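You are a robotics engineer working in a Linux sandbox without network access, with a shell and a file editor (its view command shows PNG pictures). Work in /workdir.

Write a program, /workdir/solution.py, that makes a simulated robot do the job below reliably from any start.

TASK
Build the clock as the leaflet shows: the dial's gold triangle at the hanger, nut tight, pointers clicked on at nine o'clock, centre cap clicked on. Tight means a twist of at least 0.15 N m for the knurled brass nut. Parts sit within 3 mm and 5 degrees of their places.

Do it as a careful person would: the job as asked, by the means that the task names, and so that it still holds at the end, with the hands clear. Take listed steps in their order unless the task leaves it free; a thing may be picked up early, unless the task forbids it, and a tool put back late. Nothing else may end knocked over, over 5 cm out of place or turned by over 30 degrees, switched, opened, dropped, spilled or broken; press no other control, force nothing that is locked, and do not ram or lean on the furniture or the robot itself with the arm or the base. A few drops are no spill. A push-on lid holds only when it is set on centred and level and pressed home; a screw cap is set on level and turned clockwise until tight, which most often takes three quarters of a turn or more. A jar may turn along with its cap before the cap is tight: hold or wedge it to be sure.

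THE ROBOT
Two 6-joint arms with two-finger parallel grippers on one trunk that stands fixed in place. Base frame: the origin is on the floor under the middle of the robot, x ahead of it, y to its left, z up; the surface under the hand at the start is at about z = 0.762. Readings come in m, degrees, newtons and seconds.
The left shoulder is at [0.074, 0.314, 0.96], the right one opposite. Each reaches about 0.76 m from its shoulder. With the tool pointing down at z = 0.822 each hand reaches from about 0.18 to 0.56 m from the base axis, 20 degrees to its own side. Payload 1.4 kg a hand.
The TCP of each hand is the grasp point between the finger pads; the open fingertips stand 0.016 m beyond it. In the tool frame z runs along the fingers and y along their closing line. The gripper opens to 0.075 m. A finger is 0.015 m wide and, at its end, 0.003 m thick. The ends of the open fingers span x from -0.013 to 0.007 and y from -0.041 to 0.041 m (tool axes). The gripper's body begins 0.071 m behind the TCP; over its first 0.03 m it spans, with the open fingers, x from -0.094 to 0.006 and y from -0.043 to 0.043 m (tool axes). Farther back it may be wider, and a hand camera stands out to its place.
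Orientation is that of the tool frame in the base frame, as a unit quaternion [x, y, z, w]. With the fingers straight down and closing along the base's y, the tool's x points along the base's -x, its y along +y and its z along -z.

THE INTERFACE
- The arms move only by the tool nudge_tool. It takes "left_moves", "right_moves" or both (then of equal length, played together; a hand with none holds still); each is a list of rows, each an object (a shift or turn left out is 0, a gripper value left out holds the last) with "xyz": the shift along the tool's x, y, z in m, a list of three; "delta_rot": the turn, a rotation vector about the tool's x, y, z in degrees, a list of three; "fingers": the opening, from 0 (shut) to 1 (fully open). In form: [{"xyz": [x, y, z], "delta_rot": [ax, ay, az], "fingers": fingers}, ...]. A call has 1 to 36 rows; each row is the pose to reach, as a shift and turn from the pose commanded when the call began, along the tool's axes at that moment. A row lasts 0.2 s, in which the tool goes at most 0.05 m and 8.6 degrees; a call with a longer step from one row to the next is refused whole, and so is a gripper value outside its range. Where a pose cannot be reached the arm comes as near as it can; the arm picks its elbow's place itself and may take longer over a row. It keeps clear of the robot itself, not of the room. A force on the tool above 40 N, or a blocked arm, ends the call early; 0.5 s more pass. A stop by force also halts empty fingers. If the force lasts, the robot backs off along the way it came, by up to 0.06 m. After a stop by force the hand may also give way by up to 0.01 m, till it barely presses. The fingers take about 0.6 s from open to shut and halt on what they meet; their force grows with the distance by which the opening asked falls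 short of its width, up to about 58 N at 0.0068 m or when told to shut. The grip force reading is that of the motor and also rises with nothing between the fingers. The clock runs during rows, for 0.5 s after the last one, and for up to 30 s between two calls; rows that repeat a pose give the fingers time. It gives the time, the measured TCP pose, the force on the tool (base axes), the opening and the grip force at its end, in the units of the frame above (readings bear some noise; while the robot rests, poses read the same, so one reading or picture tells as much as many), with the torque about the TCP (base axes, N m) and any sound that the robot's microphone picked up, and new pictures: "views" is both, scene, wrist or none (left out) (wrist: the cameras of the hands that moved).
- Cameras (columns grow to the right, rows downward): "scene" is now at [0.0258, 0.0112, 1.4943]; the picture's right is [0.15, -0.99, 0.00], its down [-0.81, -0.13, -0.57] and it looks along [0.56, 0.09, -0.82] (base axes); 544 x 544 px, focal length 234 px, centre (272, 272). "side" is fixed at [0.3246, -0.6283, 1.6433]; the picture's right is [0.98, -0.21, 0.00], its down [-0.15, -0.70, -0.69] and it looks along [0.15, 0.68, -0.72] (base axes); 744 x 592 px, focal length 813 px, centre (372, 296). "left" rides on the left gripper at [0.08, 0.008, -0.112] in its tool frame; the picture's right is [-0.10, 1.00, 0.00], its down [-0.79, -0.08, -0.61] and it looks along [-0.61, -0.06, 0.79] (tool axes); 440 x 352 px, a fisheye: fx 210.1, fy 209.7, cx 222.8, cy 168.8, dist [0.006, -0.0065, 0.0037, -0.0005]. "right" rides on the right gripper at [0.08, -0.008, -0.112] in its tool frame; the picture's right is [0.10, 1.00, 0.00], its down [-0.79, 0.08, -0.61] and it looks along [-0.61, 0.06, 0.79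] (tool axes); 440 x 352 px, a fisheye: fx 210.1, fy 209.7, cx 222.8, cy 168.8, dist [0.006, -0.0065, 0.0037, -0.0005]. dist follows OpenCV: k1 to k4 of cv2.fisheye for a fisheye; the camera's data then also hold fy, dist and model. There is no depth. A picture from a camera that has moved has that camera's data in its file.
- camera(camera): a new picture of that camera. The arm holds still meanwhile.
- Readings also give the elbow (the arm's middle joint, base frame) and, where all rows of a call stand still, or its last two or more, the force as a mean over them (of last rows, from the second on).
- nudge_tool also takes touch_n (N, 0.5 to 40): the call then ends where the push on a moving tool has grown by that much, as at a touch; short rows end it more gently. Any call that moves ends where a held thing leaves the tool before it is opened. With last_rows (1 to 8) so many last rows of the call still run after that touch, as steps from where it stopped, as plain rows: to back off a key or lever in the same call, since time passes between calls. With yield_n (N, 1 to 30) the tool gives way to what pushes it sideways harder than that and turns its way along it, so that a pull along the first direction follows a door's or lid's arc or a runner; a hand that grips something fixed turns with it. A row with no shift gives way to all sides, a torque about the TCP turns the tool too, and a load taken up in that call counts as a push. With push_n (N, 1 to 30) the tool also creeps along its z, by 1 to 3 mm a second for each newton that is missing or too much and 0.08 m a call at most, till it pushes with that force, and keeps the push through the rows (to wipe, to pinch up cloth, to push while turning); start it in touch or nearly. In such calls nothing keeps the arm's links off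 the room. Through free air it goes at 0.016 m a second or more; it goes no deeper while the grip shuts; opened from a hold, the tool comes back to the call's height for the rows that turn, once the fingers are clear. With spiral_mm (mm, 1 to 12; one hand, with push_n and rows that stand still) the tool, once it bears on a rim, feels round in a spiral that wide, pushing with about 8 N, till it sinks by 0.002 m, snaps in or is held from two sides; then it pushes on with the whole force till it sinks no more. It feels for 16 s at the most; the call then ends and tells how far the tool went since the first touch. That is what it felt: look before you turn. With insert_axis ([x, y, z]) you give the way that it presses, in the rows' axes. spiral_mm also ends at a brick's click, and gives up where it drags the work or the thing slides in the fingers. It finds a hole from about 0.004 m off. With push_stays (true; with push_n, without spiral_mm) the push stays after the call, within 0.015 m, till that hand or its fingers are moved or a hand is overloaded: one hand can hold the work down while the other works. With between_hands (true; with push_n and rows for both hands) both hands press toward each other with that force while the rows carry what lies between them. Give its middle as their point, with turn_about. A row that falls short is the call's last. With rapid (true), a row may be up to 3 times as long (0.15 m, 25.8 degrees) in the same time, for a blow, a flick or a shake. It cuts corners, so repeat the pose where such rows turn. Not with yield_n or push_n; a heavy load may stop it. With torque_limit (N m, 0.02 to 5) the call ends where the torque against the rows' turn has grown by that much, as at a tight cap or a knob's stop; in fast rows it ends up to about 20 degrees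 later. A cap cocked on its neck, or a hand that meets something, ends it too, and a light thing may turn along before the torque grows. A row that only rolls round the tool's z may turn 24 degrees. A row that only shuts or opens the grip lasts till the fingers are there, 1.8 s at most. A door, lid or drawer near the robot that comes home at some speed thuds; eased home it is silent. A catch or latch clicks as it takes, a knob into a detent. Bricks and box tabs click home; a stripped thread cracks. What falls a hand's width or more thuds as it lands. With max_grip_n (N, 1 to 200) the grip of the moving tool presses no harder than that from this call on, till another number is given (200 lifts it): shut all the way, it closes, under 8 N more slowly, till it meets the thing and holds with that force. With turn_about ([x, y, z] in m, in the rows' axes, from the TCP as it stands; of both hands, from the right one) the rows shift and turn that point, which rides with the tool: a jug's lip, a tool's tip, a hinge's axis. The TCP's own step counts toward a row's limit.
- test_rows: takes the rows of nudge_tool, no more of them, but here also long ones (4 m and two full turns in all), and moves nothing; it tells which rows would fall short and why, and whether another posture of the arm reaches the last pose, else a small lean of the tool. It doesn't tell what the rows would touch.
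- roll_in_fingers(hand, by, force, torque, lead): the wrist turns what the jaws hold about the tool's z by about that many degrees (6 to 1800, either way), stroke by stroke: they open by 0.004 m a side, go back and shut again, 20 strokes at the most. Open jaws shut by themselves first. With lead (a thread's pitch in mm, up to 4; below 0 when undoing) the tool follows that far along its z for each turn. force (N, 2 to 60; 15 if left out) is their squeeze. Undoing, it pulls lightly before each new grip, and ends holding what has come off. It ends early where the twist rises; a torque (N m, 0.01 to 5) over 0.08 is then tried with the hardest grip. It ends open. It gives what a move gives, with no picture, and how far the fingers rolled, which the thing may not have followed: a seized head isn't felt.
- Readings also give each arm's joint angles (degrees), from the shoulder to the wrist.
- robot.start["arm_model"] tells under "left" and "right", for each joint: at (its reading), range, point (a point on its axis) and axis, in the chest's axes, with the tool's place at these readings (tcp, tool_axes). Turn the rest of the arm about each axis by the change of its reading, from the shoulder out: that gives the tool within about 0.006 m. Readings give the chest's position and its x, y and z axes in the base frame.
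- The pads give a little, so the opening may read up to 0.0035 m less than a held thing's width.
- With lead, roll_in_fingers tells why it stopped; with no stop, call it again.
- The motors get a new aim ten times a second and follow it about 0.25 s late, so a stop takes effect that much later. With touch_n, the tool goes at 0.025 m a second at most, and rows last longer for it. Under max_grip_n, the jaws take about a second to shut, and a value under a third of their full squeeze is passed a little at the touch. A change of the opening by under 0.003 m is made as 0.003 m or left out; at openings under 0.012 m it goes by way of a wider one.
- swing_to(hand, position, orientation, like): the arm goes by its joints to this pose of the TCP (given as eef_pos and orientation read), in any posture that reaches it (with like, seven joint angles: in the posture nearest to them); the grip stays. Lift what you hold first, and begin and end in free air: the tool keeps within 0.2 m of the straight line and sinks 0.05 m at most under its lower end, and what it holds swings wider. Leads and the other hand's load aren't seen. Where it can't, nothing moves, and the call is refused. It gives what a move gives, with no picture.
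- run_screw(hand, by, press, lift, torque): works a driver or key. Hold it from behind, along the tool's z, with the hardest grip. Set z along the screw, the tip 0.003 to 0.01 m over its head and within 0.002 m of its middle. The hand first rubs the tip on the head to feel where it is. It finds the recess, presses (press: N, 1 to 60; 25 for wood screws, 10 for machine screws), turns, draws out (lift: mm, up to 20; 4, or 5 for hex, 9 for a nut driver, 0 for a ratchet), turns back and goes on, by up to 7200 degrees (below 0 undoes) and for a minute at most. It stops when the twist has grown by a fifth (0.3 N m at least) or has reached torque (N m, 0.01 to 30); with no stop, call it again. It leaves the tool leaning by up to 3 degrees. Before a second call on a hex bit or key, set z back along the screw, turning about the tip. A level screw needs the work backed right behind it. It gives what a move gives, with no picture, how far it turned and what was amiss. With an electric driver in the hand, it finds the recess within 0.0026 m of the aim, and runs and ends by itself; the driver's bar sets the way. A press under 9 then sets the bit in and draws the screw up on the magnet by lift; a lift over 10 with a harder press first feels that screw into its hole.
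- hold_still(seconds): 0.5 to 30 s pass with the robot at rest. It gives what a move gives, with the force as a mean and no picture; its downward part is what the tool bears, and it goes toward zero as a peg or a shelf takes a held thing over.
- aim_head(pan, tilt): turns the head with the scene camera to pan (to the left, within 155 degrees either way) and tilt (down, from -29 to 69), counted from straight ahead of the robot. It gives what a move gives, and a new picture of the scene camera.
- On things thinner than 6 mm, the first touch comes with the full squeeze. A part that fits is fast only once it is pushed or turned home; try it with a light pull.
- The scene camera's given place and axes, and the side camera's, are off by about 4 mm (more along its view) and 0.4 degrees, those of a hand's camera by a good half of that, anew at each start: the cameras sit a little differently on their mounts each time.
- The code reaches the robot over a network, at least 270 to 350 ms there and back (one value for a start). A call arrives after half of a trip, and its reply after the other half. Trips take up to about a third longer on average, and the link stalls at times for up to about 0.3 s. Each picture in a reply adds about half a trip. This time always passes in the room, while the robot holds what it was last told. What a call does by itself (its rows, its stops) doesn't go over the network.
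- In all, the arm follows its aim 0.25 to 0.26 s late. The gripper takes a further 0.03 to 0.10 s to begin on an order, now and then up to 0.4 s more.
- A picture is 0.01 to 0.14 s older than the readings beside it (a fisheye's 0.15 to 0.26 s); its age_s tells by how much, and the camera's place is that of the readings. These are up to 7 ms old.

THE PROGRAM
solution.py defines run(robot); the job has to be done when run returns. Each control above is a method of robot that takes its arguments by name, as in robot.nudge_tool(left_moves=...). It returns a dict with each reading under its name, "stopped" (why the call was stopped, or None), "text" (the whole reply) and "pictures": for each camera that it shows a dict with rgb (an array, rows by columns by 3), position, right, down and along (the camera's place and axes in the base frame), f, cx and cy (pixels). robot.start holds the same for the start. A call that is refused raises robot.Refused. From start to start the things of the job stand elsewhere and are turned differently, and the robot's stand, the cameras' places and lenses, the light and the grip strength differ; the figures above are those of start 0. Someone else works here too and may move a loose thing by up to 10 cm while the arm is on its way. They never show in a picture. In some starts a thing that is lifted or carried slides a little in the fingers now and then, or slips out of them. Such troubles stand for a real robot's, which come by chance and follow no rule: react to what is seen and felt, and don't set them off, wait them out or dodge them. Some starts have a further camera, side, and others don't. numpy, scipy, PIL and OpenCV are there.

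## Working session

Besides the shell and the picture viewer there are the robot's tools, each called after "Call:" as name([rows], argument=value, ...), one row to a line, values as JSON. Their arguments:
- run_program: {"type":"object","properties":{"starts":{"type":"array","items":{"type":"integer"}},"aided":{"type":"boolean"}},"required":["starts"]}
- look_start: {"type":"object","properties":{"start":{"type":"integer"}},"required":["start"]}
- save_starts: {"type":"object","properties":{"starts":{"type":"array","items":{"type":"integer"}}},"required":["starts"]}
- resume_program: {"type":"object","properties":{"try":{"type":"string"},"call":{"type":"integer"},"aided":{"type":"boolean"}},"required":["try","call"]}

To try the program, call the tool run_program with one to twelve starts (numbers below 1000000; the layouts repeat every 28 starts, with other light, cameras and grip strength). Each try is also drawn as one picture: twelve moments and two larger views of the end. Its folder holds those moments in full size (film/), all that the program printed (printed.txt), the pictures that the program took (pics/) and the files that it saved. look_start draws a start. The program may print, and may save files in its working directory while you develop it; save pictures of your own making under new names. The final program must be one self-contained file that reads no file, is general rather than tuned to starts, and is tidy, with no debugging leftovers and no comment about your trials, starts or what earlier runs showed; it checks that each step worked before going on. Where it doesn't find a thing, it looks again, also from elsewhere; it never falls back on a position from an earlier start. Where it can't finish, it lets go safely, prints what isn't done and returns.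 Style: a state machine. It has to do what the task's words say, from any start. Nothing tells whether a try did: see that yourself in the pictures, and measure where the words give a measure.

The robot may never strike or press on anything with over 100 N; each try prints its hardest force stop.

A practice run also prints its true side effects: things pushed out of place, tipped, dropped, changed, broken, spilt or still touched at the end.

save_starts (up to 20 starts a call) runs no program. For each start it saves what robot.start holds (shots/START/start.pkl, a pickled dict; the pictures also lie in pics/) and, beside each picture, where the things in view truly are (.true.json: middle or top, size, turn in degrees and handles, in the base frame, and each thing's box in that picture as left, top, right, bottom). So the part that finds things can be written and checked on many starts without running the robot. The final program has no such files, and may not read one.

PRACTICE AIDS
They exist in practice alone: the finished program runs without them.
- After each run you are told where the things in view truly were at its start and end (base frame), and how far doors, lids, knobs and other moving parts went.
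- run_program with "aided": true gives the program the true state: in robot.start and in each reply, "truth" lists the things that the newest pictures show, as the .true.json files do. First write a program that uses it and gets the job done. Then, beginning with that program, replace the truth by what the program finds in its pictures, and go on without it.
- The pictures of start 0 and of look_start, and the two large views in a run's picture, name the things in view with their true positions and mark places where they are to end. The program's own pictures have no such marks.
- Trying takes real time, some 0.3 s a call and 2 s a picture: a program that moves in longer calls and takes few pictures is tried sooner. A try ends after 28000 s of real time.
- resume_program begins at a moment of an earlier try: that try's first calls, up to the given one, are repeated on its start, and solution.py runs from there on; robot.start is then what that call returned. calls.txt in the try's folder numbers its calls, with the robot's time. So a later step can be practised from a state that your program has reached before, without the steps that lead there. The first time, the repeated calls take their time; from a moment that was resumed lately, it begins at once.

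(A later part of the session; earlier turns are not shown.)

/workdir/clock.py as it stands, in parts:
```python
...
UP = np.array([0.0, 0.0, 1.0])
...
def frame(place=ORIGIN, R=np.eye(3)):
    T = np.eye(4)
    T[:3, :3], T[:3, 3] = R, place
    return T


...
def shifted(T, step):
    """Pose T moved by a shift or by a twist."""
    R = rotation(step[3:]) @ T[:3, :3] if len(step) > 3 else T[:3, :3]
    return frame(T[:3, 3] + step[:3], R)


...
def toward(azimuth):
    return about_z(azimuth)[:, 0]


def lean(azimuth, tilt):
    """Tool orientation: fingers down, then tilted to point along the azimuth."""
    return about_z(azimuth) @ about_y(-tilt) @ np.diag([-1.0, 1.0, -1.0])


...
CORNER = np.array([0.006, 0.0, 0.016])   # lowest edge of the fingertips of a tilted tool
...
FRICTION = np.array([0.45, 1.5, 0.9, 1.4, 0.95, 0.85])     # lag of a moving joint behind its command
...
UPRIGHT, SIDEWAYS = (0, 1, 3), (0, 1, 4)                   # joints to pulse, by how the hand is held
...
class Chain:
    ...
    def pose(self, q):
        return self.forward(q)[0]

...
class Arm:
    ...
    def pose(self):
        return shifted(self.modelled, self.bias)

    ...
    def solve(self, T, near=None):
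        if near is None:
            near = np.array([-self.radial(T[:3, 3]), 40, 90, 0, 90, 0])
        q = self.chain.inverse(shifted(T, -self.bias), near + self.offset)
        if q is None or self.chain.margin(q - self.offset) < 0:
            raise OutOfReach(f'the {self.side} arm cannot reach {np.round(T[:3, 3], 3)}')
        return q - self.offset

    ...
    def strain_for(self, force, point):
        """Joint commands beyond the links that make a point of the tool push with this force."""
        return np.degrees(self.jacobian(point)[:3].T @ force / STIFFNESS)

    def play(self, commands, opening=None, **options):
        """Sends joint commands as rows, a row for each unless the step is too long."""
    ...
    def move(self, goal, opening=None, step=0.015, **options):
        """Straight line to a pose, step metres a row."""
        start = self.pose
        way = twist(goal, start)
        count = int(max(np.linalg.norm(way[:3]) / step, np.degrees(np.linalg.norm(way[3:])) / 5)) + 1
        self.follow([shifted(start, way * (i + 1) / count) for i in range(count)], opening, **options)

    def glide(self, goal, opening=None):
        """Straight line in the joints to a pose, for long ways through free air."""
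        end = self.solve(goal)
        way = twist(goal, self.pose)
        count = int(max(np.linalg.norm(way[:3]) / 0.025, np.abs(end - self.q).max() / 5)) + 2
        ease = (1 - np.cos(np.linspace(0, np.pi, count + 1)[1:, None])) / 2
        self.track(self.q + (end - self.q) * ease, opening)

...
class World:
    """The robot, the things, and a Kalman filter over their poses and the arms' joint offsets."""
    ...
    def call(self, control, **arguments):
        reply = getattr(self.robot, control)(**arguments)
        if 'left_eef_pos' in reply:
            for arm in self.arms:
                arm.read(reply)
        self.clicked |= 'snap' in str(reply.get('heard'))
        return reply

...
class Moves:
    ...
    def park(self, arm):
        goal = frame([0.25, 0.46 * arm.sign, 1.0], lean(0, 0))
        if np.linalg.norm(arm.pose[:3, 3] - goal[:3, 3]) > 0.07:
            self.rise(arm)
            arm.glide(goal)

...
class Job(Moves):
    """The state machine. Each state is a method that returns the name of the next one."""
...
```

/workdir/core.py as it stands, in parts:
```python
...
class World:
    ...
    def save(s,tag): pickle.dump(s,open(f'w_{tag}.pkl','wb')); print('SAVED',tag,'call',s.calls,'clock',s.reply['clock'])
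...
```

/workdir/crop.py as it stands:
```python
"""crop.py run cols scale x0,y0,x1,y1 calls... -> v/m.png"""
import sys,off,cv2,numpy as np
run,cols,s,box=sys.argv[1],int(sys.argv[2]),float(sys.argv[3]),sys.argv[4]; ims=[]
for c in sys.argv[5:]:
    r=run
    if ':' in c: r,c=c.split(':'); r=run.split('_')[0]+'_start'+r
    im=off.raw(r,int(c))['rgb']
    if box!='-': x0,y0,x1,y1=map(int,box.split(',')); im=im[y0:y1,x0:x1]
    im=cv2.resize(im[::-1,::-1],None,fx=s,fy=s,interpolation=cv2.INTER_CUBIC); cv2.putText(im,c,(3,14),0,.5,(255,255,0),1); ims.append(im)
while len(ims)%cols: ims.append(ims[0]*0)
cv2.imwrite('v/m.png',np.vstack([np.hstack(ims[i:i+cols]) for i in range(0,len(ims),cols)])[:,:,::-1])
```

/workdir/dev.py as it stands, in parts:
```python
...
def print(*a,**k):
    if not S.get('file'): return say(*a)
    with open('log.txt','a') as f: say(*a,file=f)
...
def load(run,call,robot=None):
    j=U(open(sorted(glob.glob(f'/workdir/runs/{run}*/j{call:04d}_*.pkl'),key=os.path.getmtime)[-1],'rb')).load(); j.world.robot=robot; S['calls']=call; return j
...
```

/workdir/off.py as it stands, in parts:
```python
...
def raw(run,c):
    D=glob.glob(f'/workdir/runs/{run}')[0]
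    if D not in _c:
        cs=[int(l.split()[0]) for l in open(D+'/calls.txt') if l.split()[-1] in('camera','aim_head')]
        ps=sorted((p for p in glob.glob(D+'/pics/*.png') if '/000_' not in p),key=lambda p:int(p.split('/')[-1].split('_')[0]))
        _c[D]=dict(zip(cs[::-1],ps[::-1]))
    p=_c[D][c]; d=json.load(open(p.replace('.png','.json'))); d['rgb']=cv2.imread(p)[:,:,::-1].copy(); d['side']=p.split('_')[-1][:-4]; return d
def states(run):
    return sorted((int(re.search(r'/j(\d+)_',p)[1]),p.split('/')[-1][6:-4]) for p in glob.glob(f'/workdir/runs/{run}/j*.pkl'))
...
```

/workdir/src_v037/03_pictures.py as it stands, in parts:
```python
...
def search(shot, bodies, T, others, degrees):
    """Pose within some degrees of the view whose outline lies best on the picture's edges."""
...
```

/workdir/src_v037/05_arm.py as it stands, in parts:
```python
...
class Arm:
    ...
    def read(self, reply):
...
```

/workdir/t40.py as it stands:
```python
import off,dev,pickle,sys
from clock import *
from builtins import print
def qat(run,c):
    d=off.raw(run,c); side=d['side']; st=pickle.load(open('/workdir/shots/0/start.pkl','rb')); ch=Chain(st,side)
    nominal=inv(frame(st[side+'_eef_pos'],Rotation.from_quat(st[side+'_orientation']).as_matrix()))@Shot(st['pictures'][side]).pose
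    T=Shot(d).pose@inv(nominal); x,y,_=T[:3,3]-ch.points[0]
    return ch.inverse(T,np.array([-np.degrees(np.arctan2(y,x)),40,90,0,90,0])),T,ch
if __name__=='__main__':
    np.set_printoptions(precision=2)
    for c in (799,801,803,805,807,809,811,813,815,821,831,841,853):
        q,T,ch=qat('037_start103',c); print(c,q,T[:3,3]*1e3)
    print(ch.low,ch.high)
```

View /workdir/runs/037_start103/film.png

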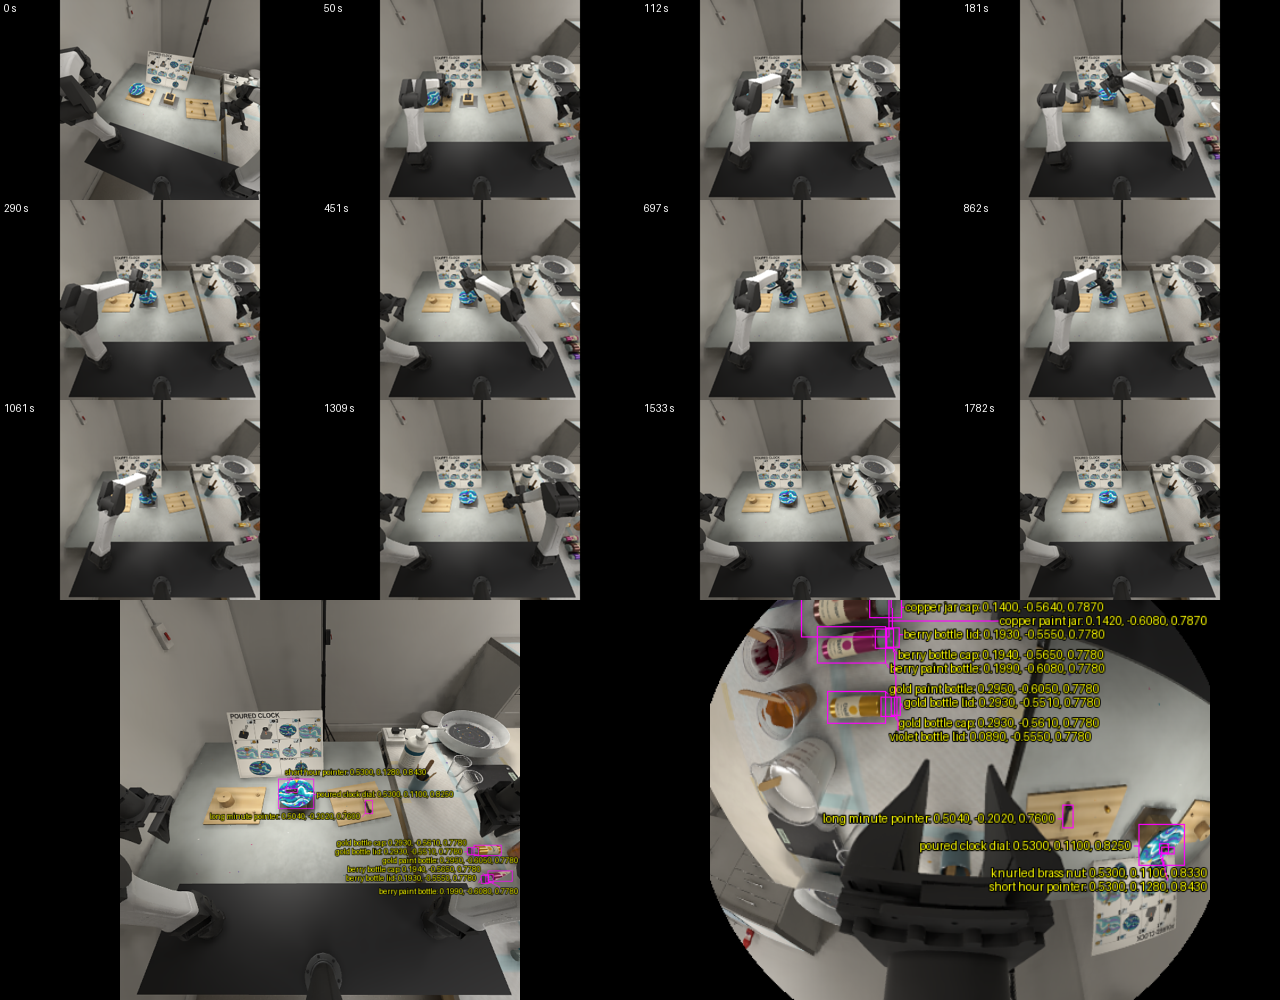

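```bash
cd /workdir; cat > t41.py <<'E'
from t40 import *
import glob,re
np.set_printoptions(precision=0)
rows=[]
for f in sorted(glob.glob('runs/03[67]_*/log.txt')):
    run=f.split('/')[1]; seen=set()
    for b in open(f).read().split('\n== '):
        tag=b.split()[0]
        if not tag.startswith('fetch_') or tag in seen: continue
        seen.add(tag)
        s=re.search(r'servo (\d+) err \[(.*?)\] -> \[(.*?)\] J3 (\d+)',b); p=re.findall(r'pulse (\d+) want \[(.*?)\] got \[(.*?)\].* kick \[(.*?)\]',b)
        if not s or not p: continue
        q,T,ch=qat(run,int(p[-1][0])); k=list(map(int,p[-1][3].split())); tilt=np.degrees(np.arccos(-T[2,2]))
        rows.append((q[2],run[1:].replace('start',''),tag[6:9],off.raw(run,int(p[-1][0]))['side'][0],int(s[1]),q,tilt,k[2],k[5]))
for r in sorted(rows,key=lambda r:r[0]):
    if r[0]>98 or r[4]>9: print(*r[1:6],'tilt %.0f'%r[6],'k',*r[7:])
E
python3 t41.py
```

```text
36_16 min l 20 [52. 68. 52. 20. 99. 12.] tilt 41 k 100 269
37_100 cap l 10 [41. 64. 57. 28. 90.  2.] tilt 32 k 209 171
37_106 cap l 10 [46. 63. 58. 28. 90.  2.] tilt 30 k 181 137
36_16 cap l 12 [41. 63. 59. 26. 90.  2.] tilt 32 k 238 258
36_1 hou r 11 [-11.  60.  60.  41.  64. -58.] tilt 31 k 119 182
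37_102 hou r 11 [ -3.  56.  73.  28.  64. -43.] tilt 34 k 196 211
37_102 nut r 12 [17. 56. 74. 17. 91. -0.] tilt 33 k 213 232
37_110 nut r 12 [18. 54. 76. 15. 90.  0.] tilt 35 k 160 168
37_101 nut r 13 [19. 51. 83. 10. 88. -1.] tilt 36 k 180 214
37_106 nut r 11 [23. 46. 90.  7. 91.  4.] tilt 37 k 172 184
36_12 was l 3 [  6.  41. 102.  17.  90.  -1.] tilt 20 k 183 149
36_4 was l 2 [  8.  38. 105.  10.  91.  -3.] tilt 27 k 224 169
37_106 was l 4 [  8.  38. 105.  13.  91.   1.] tilt 23 k 181 148
36_9 was l 4 [ 21.  38. 107.   3.  93.   1.] tilt 33 k 199 171
36_27 was l 2 [  8.  37. 108.  13.  89.   5.] tilt 22 k 181 180
36_9 cap r 4 [  5.  36. 109.  11.  89.   3.] tilt 24 k 203 104
36_1 cap r 3 [ 10.  35. 109.   7.  90.  -1.] tilt 29 k 135 196
37_107 was l 9 [  4.  36. 109.   9.  89.   1.] tilt 25 k 177 142
36_8 was l 2 [  4.  36. 110.  11.  90.  -1.] tilt 23 k 222 185
36_20 was l 3 [ 12.  36. 110.   7.  90.   3.] tilt 28 k 236 156
37_111 was l 4 [  8.  37. 110.  11.  89.   5.] tilt 22 k 244 203
36_1 min r 6 [ -7.  34. 110.  13.  74. -37.] tilt 28 k 130 189
36_9 min r 2 [-12.  34. 110.  17.  72. -34.] tilt 26 k 198 112
37_104 was l 2 [ 12.  35. 110.   6.  90.   4.] tilt 28 k 185 186
37_102 cap r 10 [ 20.  38. 110.  -3.  91.   0.] tilt 35 k 245 216
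37_110 cap r 2 [ 21.  37. 110.  -5.  90.   0.] tilt 37 k 197 176
37_104 cap r 4 [ 18.  35. 111.   4.  91.   1.] tilt 30 k 162 182
36_20 cap r 3 [ 18.  35. 111.   4.  91.   0.] tilt 30 k 186 195
36_24 was l 3 [ 12.  35. 111.   3.  90.  -1.] tilt 31 k 175 195
37_101 was l 7 [  8.  35. 111.   6.  92.   2.] tilt 28 k 187 177
37_108 was l 4 [ 13.  34. 112.   3.  90.  -1.] tilt 31 k 180 172
36_12 min r 8 [  1.  34. 112.  12.  60. -51.] tilt 36 k 216 165
36_15 cap r 12 [ 25.  36. 112.  -5.  92.   2.] tilt 37 k 185 154
37_103 was l 2 [  1.  34. 112.   7.  92.   2.] tilt 26 k 195 198
36_16 was l 8 [  0.  34. 113.   7.  91.   1.] tilt 26 k 234 184
37_100 was l 9 [  0.  34. 114.   7.  91.   1.] tilt 26 k 221 168
37_101 cap r 6 [ 24.  35. 114.  -7.  88.  -1.] tilt 38 k 225 186
36_27 min r 4 [ -1.  33. 114.  11.  62. -46.] tilt 35 k 192 156
36_25 was l 2 [ -2.  33. 115.   5.  89.   3.] tilt 27 k 151 163
37_109 was l 5 [ -2.  33. 115.   4.  89.   3.] tilt 28 k 220 166
37_111 min r 3 [ -1.  32. 115.  10.  63. -46.] tilt 35 k 191 143
37_102 was l 4 [  8.  32. 116.   2.  91.   6.] tilt 31 k 220 230
37_108 min r 2 [  0.  30. 116.  10.  74. -38.] tilt 28 k 97 202
37_110 was l 3 [  4.  32. 117.   7.  91.   2.] tilt 24 k 178 182
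37_108 cap r 1 [ 19.  31. 117.  -0.  92.   2.] tilt 33 k 169 202
37_102 min r 7 [  3.  32. 119.  -1.  72. -27.] tilt 34 k 200 249
37_107 min r 3 [ -2.  31. 119.   5.  63. -47.] tilt 36 k 166 180
36_15 was l 3 [  4.  30. 120.   1.  92.   0.] tilt 29 k 181 139
36_1 was l 2 [ 16.  32. 120.  -3.  91.   0.] tilt 32 k 159 173
37_110 min r 3 [  4.  31. 120.  -3.  72. -27.] tilt 37 k 158 188
37_104 min r 7 [  1.  29. 120.   4.  77. -27.] tilt 29 k 153 196
36_20 min r 3 [  1.  29. 120.   4.  77. -28.] tilt 30 k 194 195
37_103 min r 25 [  4.  32. 121.  -4.  59. -38.] tilt 43 k 352 198
37_106 min r 7 [  4.  28. 121.   2.  66. -41.] tilt 37 k 192 208
36_12 cap r 6 [ 22.  31. 122. -10.  88.  -1.] tilt 37 k 142 175
37_107 cap r 9 [ 20.  31. 122. -10.  91.  -1.] tilt 37 k 167 161
37_105 was l 7 [  2.  27. 124.  -2.  89.  -3.] tilt 31 k 168 227
37_111 cap r 4 [ 21.  29. 125. -12.  89.   4.] tilt 37 k 223 146
37_101 min r 5 [  8.  27. 126.  -6.  75. -21.] tilt 36 k 236 182
36_15 min r 4 [ 11.  27. 127.  -8.  81. -13.] tilt 35 k 161 100
37_105 min r 9 [  4.  28. 127.  -6.  75. -19.] tilt 34 k 275 182
36_4 min r 19 [  7.  28. 128.  -8.  79. -12.] tilt 35 k 352 286
36_25 min r 8 [  6.  30. 128. -14.  63. -33.] tilt 44 k 117 169
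37_109 min r 25 [  6.  30. 128. -13.  63. -33.] tilt 43 k 352 170
```

```bash
cd /workdir; python3 - <<'E'
from PIL import Image
im=Image.open('runs/037_start103/film/09_1309s.png'); print(im.size)
w,h=im.size; im.crop((int(w*.5),int(h*.3),w,int(h*.8))).resize((900,900),Image.LANCZOS).save('v/m.png')
E
```

```text
(640, 400)
```

View /workdir/v/m.png

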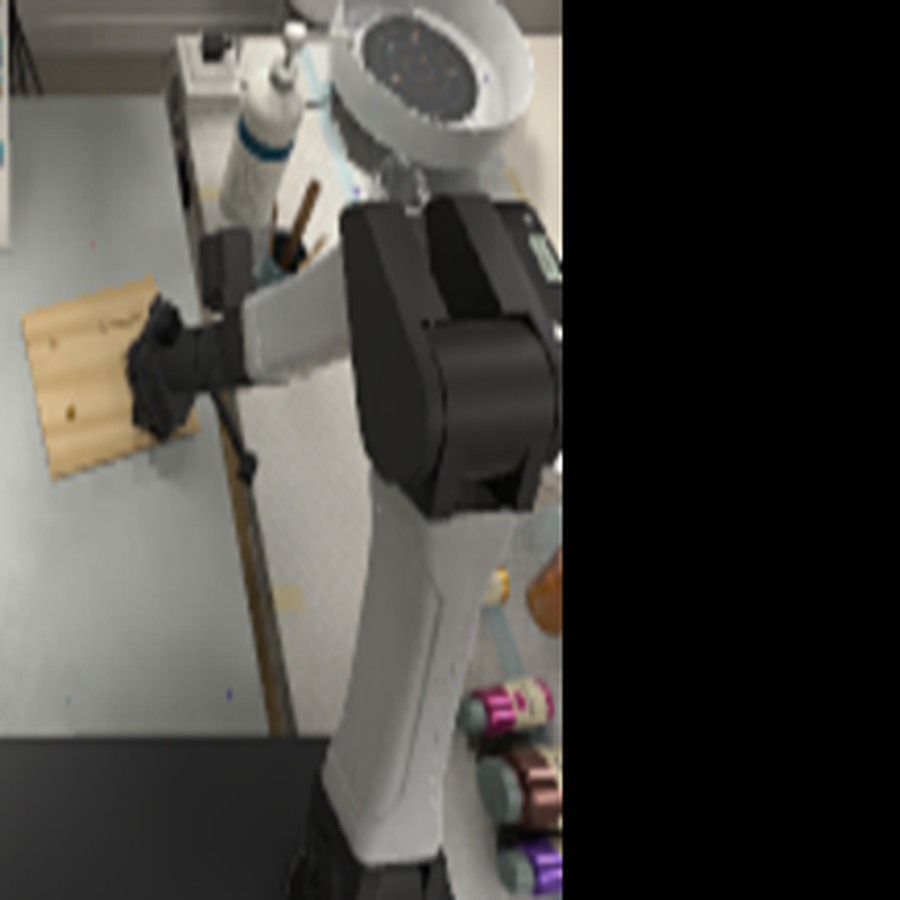

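```bash
cd /workdir; python3 crop.py 037_start103 2 2 0,0,440,352 803 831; awk '/^== fetch_minute/{n++} n==1' runs/037_start109/log.txt | cut -c1-150 | sed -n 10,22p; awk '/^== fetch_minute/{n++} n==1' runs/036_start4/log.txt | cut -c1-150 | sed -n 11,32p;  awk '/^== fetch_minute/{n++} n==1' runs/036_start25/log.txt | cut -c1-150 | sed -n 11,22p
```

```text
   sight 751 r point 0.93 n341 jump [-0.1 -1.6  0.2 -0.1  0.1 -0.4]
      shown 1.00
      pulse 753 want [ 3.   1.6 -2.6] got [-0.9  1.5 -3.3] kick [109 310 206 124 293 170] 0.91
      pulse 755 want [3. 0.] got [-1.3  1.5 -0.9] kick [109 310 252 138 293 170] 0.94
      pulse 757 want [ 3.  -1.   1.2] got [-0.2  0.2 -0.1] kick [109 310 309 152 293 170] 0.96
      pulse 759 want [ 3.  -1.3  1.3] got [-0.2  0.2 -0. ] kick [109 310 352 160 293 170] 0.95
      pulse 761 want [ 3.  -1.5  1.3] got [ 0.8 -0.5  0.6] kick [109 310 352 160 293 170] 0.94
      pulse 763 want [ 3.  -1.   0.7] got [1.2 0.2 0.3] kick [109 310 352 160 304 170] 0.95
      pulse 765 want [ 3.  -1.2] got [ 0.8 -0.7  0.6] kick [109 310 352 160 304 170] 0.94
      pulse 767 want [ 3.  -0.5] got [-0.   0.5  0. ] kick [109 310 352 160 304 170] 0.95
      pulse 769 want [ 3. -1.] got [ 0.8 -0.7  0.5] kick [109 310 352 160 304 170] 0.95
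      pulse 771 want [ 3.  -0.3] got [ 0.   0.8 -0.2] kick [109 310 352 160 304 170] 0.94
      pulse 773 want [ 3.  -1.1] got [ 1.2 -0.9  0.8] kick [109 310 352 160 304 170] 0.95
      shown 0.96
      pulse 757 want [ 2.   1.1 -3. ] got [-1.7  0.6 -4.4] kick [ 87 378 294 115 358 286] 0.97
      pulse 759 want [3.  0.5] got [0.4 1.  0.2] kick [ 87 378 341 115 358 286] 0.98
      pulse 761 want [ 3.  -0.1] got [0.4 0.4 0.3] kick [ 87 378 352 118 358 286] 0.98
      pulse 763 want [ 2.8 -0.5] got [ 1.3 -0.5  0.7] kick [ 87 378 352 125 358 286] 0.98
      pulse 765 want [ 1.5 -0.  -0.8] got [-0.2 -0.  -2.1] kick [ 87 378 352 132 353 286] 0.98
      pulse 767 want [ 1.7 -0.   0.9] got [0.8 0.  0.4] kick [ 87 378 352 134 353 286] 0.98
      pulse 769 want [ 0.9 -0.   0.5] got [-0. -0.  0.] kick [ 87 378 352 139 353 286] 0.96
      pulse 771 want [ 0.9 -0. ] got [0.2 0.9 0.1] kick [ 87 378 352 132 353 286] 0.99
      pulse 773 want [ 0.7 -0.8] got [-0.6 -2.1  0. ] kick [ 68 378 352 132 353 286] 0.98
      pulse 775 want [1.3 0.9] got [0.2 0.6 0. ] kick [ 68 378 352 137 353 286] 0.99
      pulse 777 want [1.1 0.3] got [0.4 1.8 0.1] kick [ 68 378 352 122 353 286] 0.97
      pulse 779 want [ 0.7 -1.1] got [-0.2 -0.6  0. ] kick [ 67 378 352 122 353 286] 0.97
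      pulse 781 want [ 0.9 -0.4] got [ 0.1 -0.   0.1] kick [ 67 378 352 122 353 286] 0.98
      pulse 783 want [ 0.8 -0.4] got [ 0. -0.  0.] kick [ 67 378 352 122 353 286] 0.97
      pulse 785 want [ 0.8 -0.3] got [ 0.  -0.   0.1] kick [ 67 378 352 122 353 286] 0.99
      pulse 787 want [ 0.8 -0.3] got [ 0.  -0.1  0.1] kick [ 67 378 352 122 353 286] 0.97
      pulse 789 want [ 0.8 -0.2] got [-0.1 -0.   0.1] kick [ 67 378 352 122 353 286] 0.97
      pulse 791 want [ 0.9 -0.2] got [-0. -0.  0.] kick [ 67 378 352 122 353 286] 0.96
      pulse 793 want [ 0.9 -0.2] got [ 0.5 -0.2  0.3] kick [ 67 378 352 122 353 286] 0.99
   servo 19 err [ 2.2  1.3 -4.3] -> [ 0.7 -0.1 -0.3] J3 127
   measure 797 minute pointer 0.53 n51 d [ 0.2 -0.2  1.  -0.  -0.8 -3.5] at [ -69.3 -292.7  -28.2] hd -11.5 sl 1.3
      shown 1.00
      pulse 812 want [ 0.  -0.  -2.3] got [ -3.8   3.1 -12. ] kick [109 335 104 117 322 175] 0.88
      pulse 814 want [ 3. -3.  3.] got [ 3.1 -2.5  4.5] kick [115 323 116 117 322 175] 0.92
      pulse 816 want [ 0.6 -0.5  3. ] got [ 0.4 -0.2  3.3] kick [115 317 116 117 322 156] 0.91
      pulse 818 want [ 0.2 -0.3  1.5] got [ 1.2 -1.   2.5] kick [115 312 116 117 322 170] 0.92
      pulse 820 want [-0.5  0.2 -0.7] got [-3.8  3.1 -8.1] kick [115 312 116 117 288 153] 0.92
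      pulse 822 want [ 2.8 -2.5  3. ] got [ 2.7 -2.   3.2] kick [115 307 117 117 288 153] 0.88
      pulse 824 want [ 0.1 -0.5  3. ] got [ 0.3 -0.3  2.7] kick [121 306 117 117 288 153] 0.90
      pulse 826 want [ 0.  -0.1  1.1] got [ 0.4 -0.2  0.6] kick [121 308 117 117 288 169] 0.90
   servo 8 err [ 0.2 -0.1 -2.5] -> [-0.4 -0.1  0.6] J3 128
   measure 830 minute pointer 1.00 n53 d [-0.1  0.1  0.3  2.5  0.4 -0.6] at [ -70.3 -313.8  -31.3] hd 3.8 sl 2.3
      T nute pointer [ 488. -201.  792.] yaw -85.0 tilt 0 [0.789, 0.796]
```

View /workdir/v/m.png

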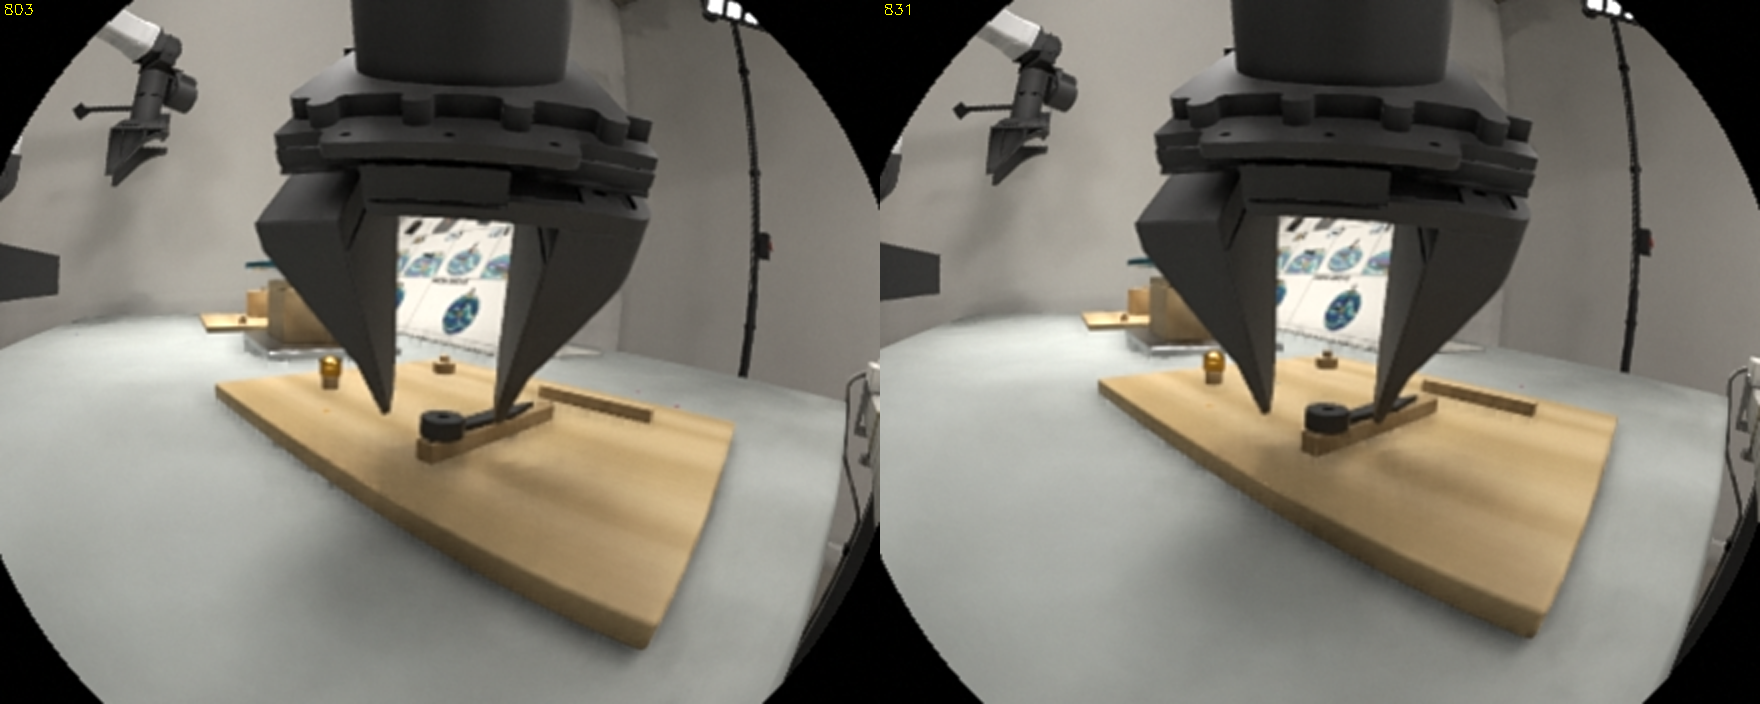

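```bash
cd /workdir; cat > t42.py <<'E'
import off,dev,sys
from clock import *
from builtins import print
np.set_printoptions(precision=2,linewidth=200)
for run in sys.argv[1:]:
    for c,tag in off.states(run):
        if tag in('fetch_nut','fetch_hour','thread_hour','release_hour','fetch_minute','thread_minute','recover_minute','fetch_cap','thread_cap'):
            a=dev.load(run,c).world.right
            print(run[1:],'%4d %-14s'%(c,tag),'q3 %3.0f'%a.q[2],'c-q',a.command-a.q,'cen',a.centre,'band',a.band[1:4],'k4',a.kicks[UPRIGHT][:,3])
            if tag=='recover_minute' and c>900: break
E
python3 t42.py 037_start103 037_start109 036_start25 036_start4 | cut -c1-200
```

```text
37_start103  266 fetch_nut      q3  99 c-q [-0.18 -0.25 -0.34  1.03 -0.48 -0.48] cen [-0.01  0.05 -0.14  0.13  0.1   0.02] band [1.4  0.81 1.45] k4 [1.6 1.8]
37_start103  683 fetch_hour     q3  99 c-q [ 0.    0.01  0.01  0.03 -0.08  0.02] cen [-0.04 -0.08 -0.13 -0.41  0.02 -0.08] band [1.8  1.31 1.55] k4 [1.11 2.23]
37_start103  703 thread_hour    q3  75 c-q [ 0.49 -2.28 -1.41  1.52 -0.61  0.6 ] cen [-0.05 -0.27 -0.12 -0.22 -0.03 -0.09] band [1.85 1.26 1.59] k4 [1.75 2.23]
37_start103  787 release_hour   q3  50 c-q [-0.08  0.42 -1.36  1.26  0.11  0.  ] cen [-0.03 -0.7   0.46 -0.38 -0.02 -0.01] band [2.17 1.19 1.73] k4 [2.54 1.98]
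37_start103  794 fetch_minute   q3  49 c-q [-0.05 -0.98 -0.17 -0.38 -0.03 -0.12] cen [-0.01 -1.06  0.29 -0.7  -0.03  0.  ] band [2.24 1.37 1.79] k4 [2.54 1.98]
37_start103  853 recover_minute q3 121 c-q [ 0.07 -0.29  0.04 -0.98 -0.24  0.52] cen [-0.03 -0.64  0.06 -1.26 -0.39  0.59] band [2.12 0.99 2.18] k4 [3.52 1.98]
37_start103  860 fetch_minute   q3  97 c-q [-1.65 -1.72  0.8  -0.52 -0.7  -0.24] cen [-0.25 -0.22  0.8  -1.4  -0.67  0.49] band [1.7  0.53 1.42] k4 [3.52 1.98]
37_start103  918 recover_minute q3 124 c-q [ 0.15 -0.12  0.49 -1.38 -0.66  0.37] cen [-0.19 -0.23  0.68 -1.4  -0.79  0.49] band [1.68 0.41 1.97] k4 [3.52 0.9 ]
37_start109  278 fetch_nut      q3  97 c-q [-0.03 -0.1  -0.24  0.62 -0.57 -0.25] cen [-0.07  0.02 -0.11 -0.02  0.01 -0.01] band [1.33 0.95 1.03] k4 [1.6 1.8]
37_start109  654 fetch_hour     q3  97 c-q [ 0.03  0.36 -0.28  0.22  0.05  0.05] cen [-0.07  0.02 -0.11 -0.02  0.01 -0.01] band [1.33 0.95 1.03] k4 [1.6 1.8]
37_start109  680 thread_hour    q3  88 c-q [ 0.12 -2.23 -1.32  1.2   0.81  0.05] cen [-0.04 -0.08 -0.37  0.17 -0.14 -0.02] band [1.78 0.96 0.95] k4 [1.41 2.06]
37_start109  735 release_hour   q3  56 c-q [ 0.02  0.19 -0.93  0.98  0.04 -0.05] cen [-0.02 -0.39  0.08 -0.09 -0.1   0.09] band [1.82 0.96 1.36] k4 [1.36 1.7 ]
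37_start109  742 fetch_minute   q3  40 c-q [ 0.03 -0.8   0.15 -0.74 -0.04  0.17] cen [ 0.01 -0.78  0.03 -0.65 -0.02  0.19] band [1.84 1.01 0.8 ] k4 [1.36 1.7 ]
37_start109  801 recover_minute q3 128 c-q [ 0.07  0.   -0.19 -1.12 -0.12  0.51] cen [-0.02 -0.23 -0.3  -1.3  -0.22  0.63] band [1.99 1.28 1.96] k4 [3.52 1.7 ]
37_start109  808 fetch_minute   q3  96 c-q [-1.14 -1.89  1.18 -1.09 -0.14  0.05] cen [-0.13  0.03  0.51 -1.4  -0.5   0.54] band [1.73 0.89 1.14] k4 [3.52 1.7 ]
37_start109  866 recover_minute q3 129 c-q [ 0.15  0.49  0.31 -1.38 -0.52  0.73] cen [-0.02  0.04  0.39 -1.4  -0.64  0.85] band [1.74 0.77 1.9 ] k4 [3.52 1.7 ]
37_start109  873 fetch_minute   q3  97 c-q [-1.1  -1.56  0.77 -0.74  0.07  0.18] cen [-0.04  0.14  0.82 -1.4  -0.72  0.55] band [1.64 0.45 1.11] k4 [3.52 1.7 ]
37_start109  931 recover_minute q3 128 c-q [ 0.27  0.21  0.61 -1.05 -0.5   0.7 ] cen [-0.02  0.07  0.73 -1.37 -0.61  0.82] band [1.57 0.5  1.63] k4 [3.52 1.7 ]
36_start25  240 fetch_nut      q3  97 c-q [ 0.09 -0.61 -0.04  0.71 -0.52 -0.04] cen [ 0.07  0.07 -0.25  0.08  0.18  0.06] band [1.41 1.   1.09] k4 [1.6 1.8]
36_start25  656 fetch_hour     q3  99 c-q [ 0.28  0.1  -0.16  0.22  0.03  0.3 ] cen [ 0.06  0.39 -0.9   0.03  0.23  0.04] band [1.83 1.73 1.62] k4 [1.22 1.64]
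36_start25  686 thread_hour    q3  85 c-q [ 0.35 -1.9  -1.96  1.58 -0.11  0.51] cen [ 0.12 -0.01 -0.63  0.32  0.03 -0.08] band [1.71 1.35 1.28] k4 [1.19 1.55]
36_start25  769 release_hour   q3  46 c-q [-0.08 -0.1  -0.15 -0.15  0.01 -0.02] cen [ 0.1   0.18 -0.69  0.35  0.06 -0.06] band [1.8  1.5  1.39] k4 [1.1  1.75]
36_start25  800 fetch_minute   q3  98 c-q [-0.07 -0.89  0.07  1.01  0.5  -0.18] cen [ 0.15  0.21 -0.63  0.14 -0.08  0.15] band [1.8  1.41 1.34] k4 [1.1  1.75]
36_start25  830 thread_minute  q3 127 c-q [ 0.24 -1.64 -1.29  0.98 -0.97  0.01] cen [ 0.15 -0.27 -0.42  0.17  0.11  0.02] band [1.34 1.17 1.01] k4 [1.17 1.69]
36_start25  885 fetch_minute   q3  41 c-q [ 0.    0.1  -0.74  0.36  0.05 -0.02] cen [ 0.11 -0.09 -0.49  0.22  0.07 -0.04] band [1.82 0.85 0.96] k4 [0.88 2.45]
36_start25  895 recover_minute q3  98 c-q [-0.3  -1.01  0.59  0.9   0.15 -0.56] cen [-0.    0.2  -0.65  0.28 -0.19 -0.02] band [1.65 1.28 1.02] k4 [0.88 2.45]
36_start25  910 fetch_minute   q3  98 c-q [-0.13 -0.81  0.21  0.83  0.17 -0.47] cen [-0.    0.2  -0.65  0.28 -0.19 -0.02] band [1.65 1.28 1.02] k4 [0.88 2.45]
36_start25  927 thread_minute  q3  98 c-q [-0.03 -0.61  0.08  0.79  0.17 -0.37] cen [-0.    0.2  -0.65  0.28 -0.19 -0.02] band [1.65 1.28 1.02] k4 [0.88 2.45]
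36_start25 1413 fetch_cap      q3  99 c-q [ 0.08  0.21 -0.14  0.25  0.26  0.13] cen [-0.    0.2  -0.65  0.28 -0.19 -0.02] band [1.65 1.28 1.02] k4 [0.88 2.45]
36_start25 1438 thread_cap     q3  99 c-q [ 0.08  0.21 -0.14  0.25  0.26  0.13] cen [-0.    0.2  -0.65  0.28 -0.19 -0.02] band [1.65 1.28 1.02] k4 [0.88 2.45]
36_start4  257 fetch_nut      q3  98 c-q [-0.08 -0.61  0.36  0.49 -0.32 -0.32] cen [-0.04  0.05 -0.05 -0.18  0.04 -0.01] band [1.49 0.97 1.39] k4 [1.6 1.8]
36_start4  643 fetch_hour     q3  99 c-q [ 0.17 -0.04  0.05 -0.   -0.02  0.23] cen [-0.04 -0.02 -0.42 -0.06  0.19 -0.08] band [1.55 1.14 1.43] k4 [2.24 1.86]
36_start4  659 thread_hour    q3  89 c-q [ 0.2  -2.08 -1.42  1.33 -0.88 -0.52] cen [ 0.05 -0.17 -0.12 -0.25  0.04 -0.07] band [1.71 1.14 1.6 ] k4 [2.24 1.87]
36_start4  739 release_hour   q3  55 c-q [-0.03  0.62 -1.79  1.77 -0.11  0.02] cen [ 0.05 -0.54  0.46 -0.66  0.06 -0.03] band [1.79 1.24 1.55] k4 [2.43 2.86]
36_start4  746 fetch_minute   q3  65 c-q [-0.05 -0.5  -0.27 -0.37 -0.11 -0.03] cen [ 0.06 -0.51  0.01 -0.56 -0.07  0.08] band [1.95 1.09 1.45] k4 [2.43 2.86]
36_start4  797 thread_minute  q3 126 c-q [-0.14 -1.11 -1.41  0.22  0.13  0.12] cen [ 0.08  0.16 -0.3  -1.37 -0.42  0.59] band [1.71 1.02 1.85] k4 [3.52 2.86]
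36_start4  886 recover_minute q3  62 c-q [-0.07 -0.47 -0.36 -0.56 -0.37  0.37] cen [-0.07 -0.45 -0.41 -0.63 -0.38  0.25] band [2.06 1.2  1.76] k4 [2.81 1.63]
36_start4  893 recover_minute q3  62 c-q [-0.01 -0.56 -0.24 -0.78 -0.1   0.44] cen [-0.06 -0.65 -0.26 -0.84 -0.53  0.22] band [2.14 1.39 1.37] k4 [2.81 1.63]
36_start4  900 recover_minute q3  62 c-q [-0.06 -0.68 -0.01 -0.95 -0.52  0.07] cen [-0.08 -0.78  0.03 -1.02 -0.4   0.29] band [2.15 1.52 1.27] k4 [2.81 1.63]
36_start4  907 recover_minute q3  64 c-q [-0.15 -0.6  -0.26 -0.71 -0.42  0.37] cen [-0.15 -0.77 -0.1  -0.94 -0.53  0.14] band [2.17 1.65 1.2 ] k4 [2.81 1.63]
```

```bash
cd /workdir; cat > solution.py <<'E'
import sys
sys.path.insert(0,'/workdir')
from clock import *
np.set_printoptions(precision=2,suppress=True,linewidth=200)
def run(robot):
    j=Job(robot); w=j.world; a=w.right
    for x in w.arms: j.park(x)
    B=frame([.47,-.21,.93],lean(50,43)); S=frame([.53,.11,.95],lean(46,42)); P=frame([.37,.14,.80],lean(50,35))
    def probe(tag):
        q=a.q.copy(); out=[]
        for s in(1,-1):
            a.play([q-s*3.0]*2+[q+s*(k/2) for k in range(-4,8)]+[q+s*3.5]*2); out.append(a.command-a.q)
        a.play([q]*3)
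        print(tag,'cen',(out[0]+out[1])/2,'band',(out[0]-out[1])/2)
    def sync():
        w.call('swing_to',hand='right',position=a.aim[:3,3].tolist(),orientation=Rotation.from_matrix(a.aim[:3,:3]).as_quat().tolist(),like=np.insert(a.command,2,0).tolist())
    def go(T): a.centre[:]=0; a.band=FRICTION.copy(); a.glide(T,0)
    go(B); probe('B0'); go(S); probe('S0')
    rng=np.random.default_rng(0); at=a.link
    for i in range(50):
        d=np.zeros(6); d[[0,1,3]]=rng.choice([-1,0,1],3)*[1.0,2.8,1.8]
        a.play([at,at+d,at])
    probe('S pulsed'); go(B); probe('B pulsed')
    sync(); probe('B synced')
    go(shifted(P,.1*UP)); a.move(shifted(P,-.03*UP),step=.005); a.move(shifted(P,-.05*UP),step=.002)
    at=a.link
    for f in(6,11,15,18):
        try: a.play([at+a.strain_for(f*(0.15*toward(50)-UP),CORNER)]*3)
        except Trouble as e: print('trouble',e)
    print('z',a.pose[2,3],'strain',a.command-a.q); a.play([at]*3); a.move(shifted(P,.15*UP))
    go(B); probe('B pressed'); sync(); probe('B synced')
    for i in range(3): go(S); go(B)
    probe('B glided'); sync(); probe('B synced')
E
```

```text
(no output)
```

Call:
run_program(starts=[103,109], aided=true)

```text
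start 103: the program crashed; ended at 20 s after 6 calls; force stops 0; side effects: none; picture: runs/038_start103/film.png
truly, at the start (base frame, m): black rubber spacer middle [0.575, 0.298, 0.759], turned -89.0 degrees; poured clock dial middle [0.534, 0.428, 0.797], turned -19.0 degrees; brass washer middle [0.48, 0.297, 0.758], turned -89.0 degrees; knurled brass nut middle [0.569, -0.079, 0.761], turned -78.0 degrees; short hour pointer middle [0.595, -0.199, 0.76], turned -78.0 degrees; long minute pointer middle [0.505, -0.2, 0.76], turned -78.0 degrees; brass centre cap middle [0.476, -0.099, 0.762], turned -78.0 degrees; clean stir stick middle [0.577, -0.443, 0.839], turned -69.0 degrees; clean stir stick middle [0.604, -0.411, 0.839], turned 171.0 degrees; hands board middle [0.536, -0.163, 0.751], turned -78.0 degrees; stick pot middle [0.6, -0.435, 0.804], turned 0.0 degrees; clean stir stick middle [0.619, -0.451, 0.839], turned 48.0 degrees; gold bottle lid middle [0.293, -0.551, 0.778], turned to 0.0 degrees (shut 0.0, open 150.0); gold bottle cap middle [0.293, -0.561, 0.778], turned 2.0 degrees; gold paint bottle middle [0.295, -0.605, 0.778], turned 2.0 degrees; pouring medium bottle middle [0.75, -0.435, 0.852], turned 0.0 degrees
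truly, at the end (base frame, m): black rubber spacer middle [0.575, 0.298, 0.759], turned -89.0 degrees; poured clock dial middle [0.534, 0.428, 0.797], turned -19.0 degrees; brass washer middle [0.48, 0.297, 0.758], turned -89.0 degrees; knurled brass nut middle [0.569, -0.079, 0.761], turned -78.0 degrees; short hour pointer middle [0.595, -0.199, 0.76], turned -78.0 degrees; long minute pointer middle [0.505, -0.2, 0.76], turned -78.0 degrees; brass centre cap middle [0.476, -0.099, 0.762], turned -78.0 degrees; hands board middle [0.536, -0.163, 0.751], turned -78.0 degrees; clean stir stick middle [0.604, -0.411, 0.839], turned 171.0 degrees; clean stir stick middle [0.577, -0.443, 0.839], turned -69.0 degrees; stick pot middle [0.6, -0.435, 0.804], turned 0.0 degrees; clean stir stick middle [0.619, -0.451, 0.839], turned 48.0 degrees; pump collar middle [0.75, -0.435, 0.938], turned 0.0 degrees; clock movement middle [0.565, 0.11, 0.831], turned -90.0 degrees; medium pump middle [0.75, -0.452, 0.977], slid to -0.0 (shut 0.0, open 0.018); pouring medium bottle middle [0.75, -0.435, 0.852], turned 0.0 degrees
truly, parts that move: gold bottle lid turns from 0 (shut) to 150 (open) degrees: 0 at the start, 0 to 0 on the way, 0 at the end; medium pump slides from 0 (shut) to 18 (open) mm: -0 at the start, -0 to -0 on the way, -0 at the end
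B0 cen [ 0.   -0.13 -0.32  0.15 -0.11 -0.05] band [0.6  1.3  1.21 1.36 1.1  0.95]
Traceback (most recent call last):
  File "solution.py", line 18, in run
    go(B); probe('B0'); go(S); probe('S0')
                        ~~^^^
  File "solution.py", line 17, in go
    def go(T): a.centre[:]=0; a.band=FRICTION.copy(); a.glide(T,0)
                                                      ~~~~~~~^^^^^
  File "/workdir/clock.py", line 769, in glide
    end = self.solve(goal)
  File "/workdir/clock.py", line 688, in solve
    raise OutOfReach(f'the {self.side} arm cannot reach {np.round(T[:3, 3], 3)}')
clock.OutOfReach: the right arm cannot reach [0.53 0.11 0.95]

start 109: the program crashed; ended at 19 s after 6 calls; force stops 0; side effects: none; picture: runs/038_start109/film.png
truly, at the start (base frame, m): black rubber spacer middle [0.573, 0.302, 0.759], turned -94.0 degrees; poured clock dial middle [0.542, 0.435, 0.797], turned -24.0 degrees; brass washer middle [0.478, 0.309, 0.758], turned -94.0 degrees; knurled brass nut middle [0.566, -0.089, 0.761], turned -85.0 degrees; short hour pointer middle [0.576, -0.211, 0.76], turned -85.0 degrees; long minute pointer middle [0.486, -0.201, 0.76], turned -85.0 degrees; brass centre cap middle [0.471, -0.097, 0.762], turned -85.0 degrees; hands board middle [0.522, -0.168, 0.751], turned -85.0 degrees; clean stir stick middle [0.577, -0.443, 0.839], turned -69.0 degrees; clean stir stick middle [0.604, -0.411, 0.839], turned 171.0 degrees; stick pot middle [0.6, -0.435, 0.804], turned 0.0 degrees; clean stir stick middle [0.619, -0.451, 0.839], turned 48.0 degrees; gold bottle lid middle [0.293, -0.551, 0.778], turned to 0.0 degrees (shut 0.0, open 150.0); gold bottle cap middle [0.293, -0.561, 0.778], turned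 2.0 degrees; gold paint bottle middle [0.295, -0.605, 0.778], turned 2.0 degrees; copper jar cap middle [0.14, -0.564, 0.787], turned 2.0 degrees
truly, at the end (base frame, m): black rubber spacer middle [0.573, 0.302, 0.759], turned -94.0 degrees; poured clock dial middle [0.542, 0.435, 0.797], turned -24.0 degrees; brass washer middle [0.478, 0.309, 0.758], turned -94.0 degrees; knurled brass nut middle [0.566, -0.089, 0.761], turned -85.0 degrees; short hour pointer middle [0.576, -0.211, 0.76], turned -85.0 degrees; long minute pointer middle [0.486, -0.201, 0.76], turned -85.0 degrees; brass centre cap middle [0.471, -0.097, 0.762], turned -85.0 degrees; hands board middle [0.522, -0.168, 0.751], turned -85.0 degrees; clean stir stick middle [0.604, -0.411, 0.839], turned 171.0 degrees; stick pot middle [0.6, -0.435, 0.804], turned 0.0 degrees; clean stir stick middle [0.619, -0.451, 0.839], turned 48.0 degrees; pump collar middle [0.75, -0.435, 0.938], turned 0.0 degrees; clock movement middle [0.565, 0.11, 0.831], turned -90.0 degrees; medium pump middle [0.75, -0.452, 0.977], slid to -0.0 (shut 0.0, open 0.018); pouring medium bottle middle [0.75, -0.435, 0.852], turned 0.0 degrees; movement holder middle [0.53, 0.11, 0.775], turned -90.0 degrees
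truly, parts that move: gold bottle lid turns from 0 (shut) to 150 (open) degrees: 0 at the start, 0 to 0 on the way, 0 at the end; violet bottle lid turns from 0 (shut) to 150 (open) degrees: 0 at the start, 0 to 0 on the way, 0 at the end; medium pump slides from 0 (shut) to 18 (open) mm: -0 at the start, -0 to -0 on the way, -0 at the end
B0 cen [-0.1  -0.18 -0.32  0.07 -0.12  0.01] band [0.46 1.51 0.85 1.35 1.   0.6 ]
Traceback (most recent call last):
  File "solution.py", line 18, in run
    go(B); probe('B0'); go(S); probe('S0')
                        ~~^^^
  File "solution.py", line 17, in go
    def go(T): a.centre[:]=0; a.band=FRICTION.copy(); a.glide(T,0)
                                                      ~~~~~~~^^^^^
  File "/workdir/clock.py", line 769, in glide
    end = self.solve(goal)
  File "/workdir/clock.py", line 688, in solve
    raise OutOfReach(f'the {self.side} arm cannot reach {np.round(T[:3, 3], 3)}')
clock.OutOfReach: the right arm cannot reach [0.53 0.11 0.95]
```

```bash
cd /workdir; sed -i 's/S=frame(\[.53,.11,.95\],lean(46,42))/S=frame([.50,.08,.93],lean(44,42))/; s/P=frame(\[.37,.14,.80\],lean(50,35))/P=frame([.37,.12,.80],lean(54,35))/' solution.py; python3 - <<'E'
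import pickle,types
from clock import *
np.set_printoptions(precision=0,suppress=True)
r=types.SimpleNamespace(start=pickle.load(open('shots/19/start.pkl','rb'))); a=World(r).right
S=frame([.50,.08,.93],lean(44,42)); P=frame([.37,.12,.80],lean(54,35))
for T in S,P,shifted(P,.15*UP),shifted(P,.1*UP),shifted(P,-.05*UP): print(a.solve(T))
E
```

```text
[40. 43. 63. 31. 88. -3.]
[54. 44. 90. 11. 90. -0.]
[54. 34. 71. 40. 90. -0.]
[54. 36. 80. 29. 90. -0.]
[54. 50. 92.  3. 90. -0.]
```

```bash
cd /workdir; sed -i 's/S=frame(\[.50,.08,.93\],lean(44,42))/S=frame([.515,.10,.93],lean(44,42))/; s/P=frame(\[.37,.12,.80\],lean(54,35))/P=frame([.37,.22,.80],lean(60,42))/; s/toward(50)/toward(60)/' solution.py; python3 - <<'E'
import pickle,types
from clock import *
np.set_printoptions(precision=0,suppress=True)
r=types.SimpleNamespace(start=pickle.load(open('shots/19/start.pkl','rb'))); a=World(r).right
S=frame([.515,.10,.93],lean(44,42)); P=frame([.37,.22,.80],lean(60,42))
for T in S,P,shifted(P,.15*UP),shifted(P,.1*UP),shifted(P,-.05*UP): print(a.solve(T))
E
```

```text
[41. 51. 49. 37. 88. -2.]
[59. 58. 68. 13. 89. -1.]
[59. 52. 44. 42. 89. -1.]
[59. 51. 56. 30. 89. -1.]
[59. 63. 69.  6. 89. -1.]
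```

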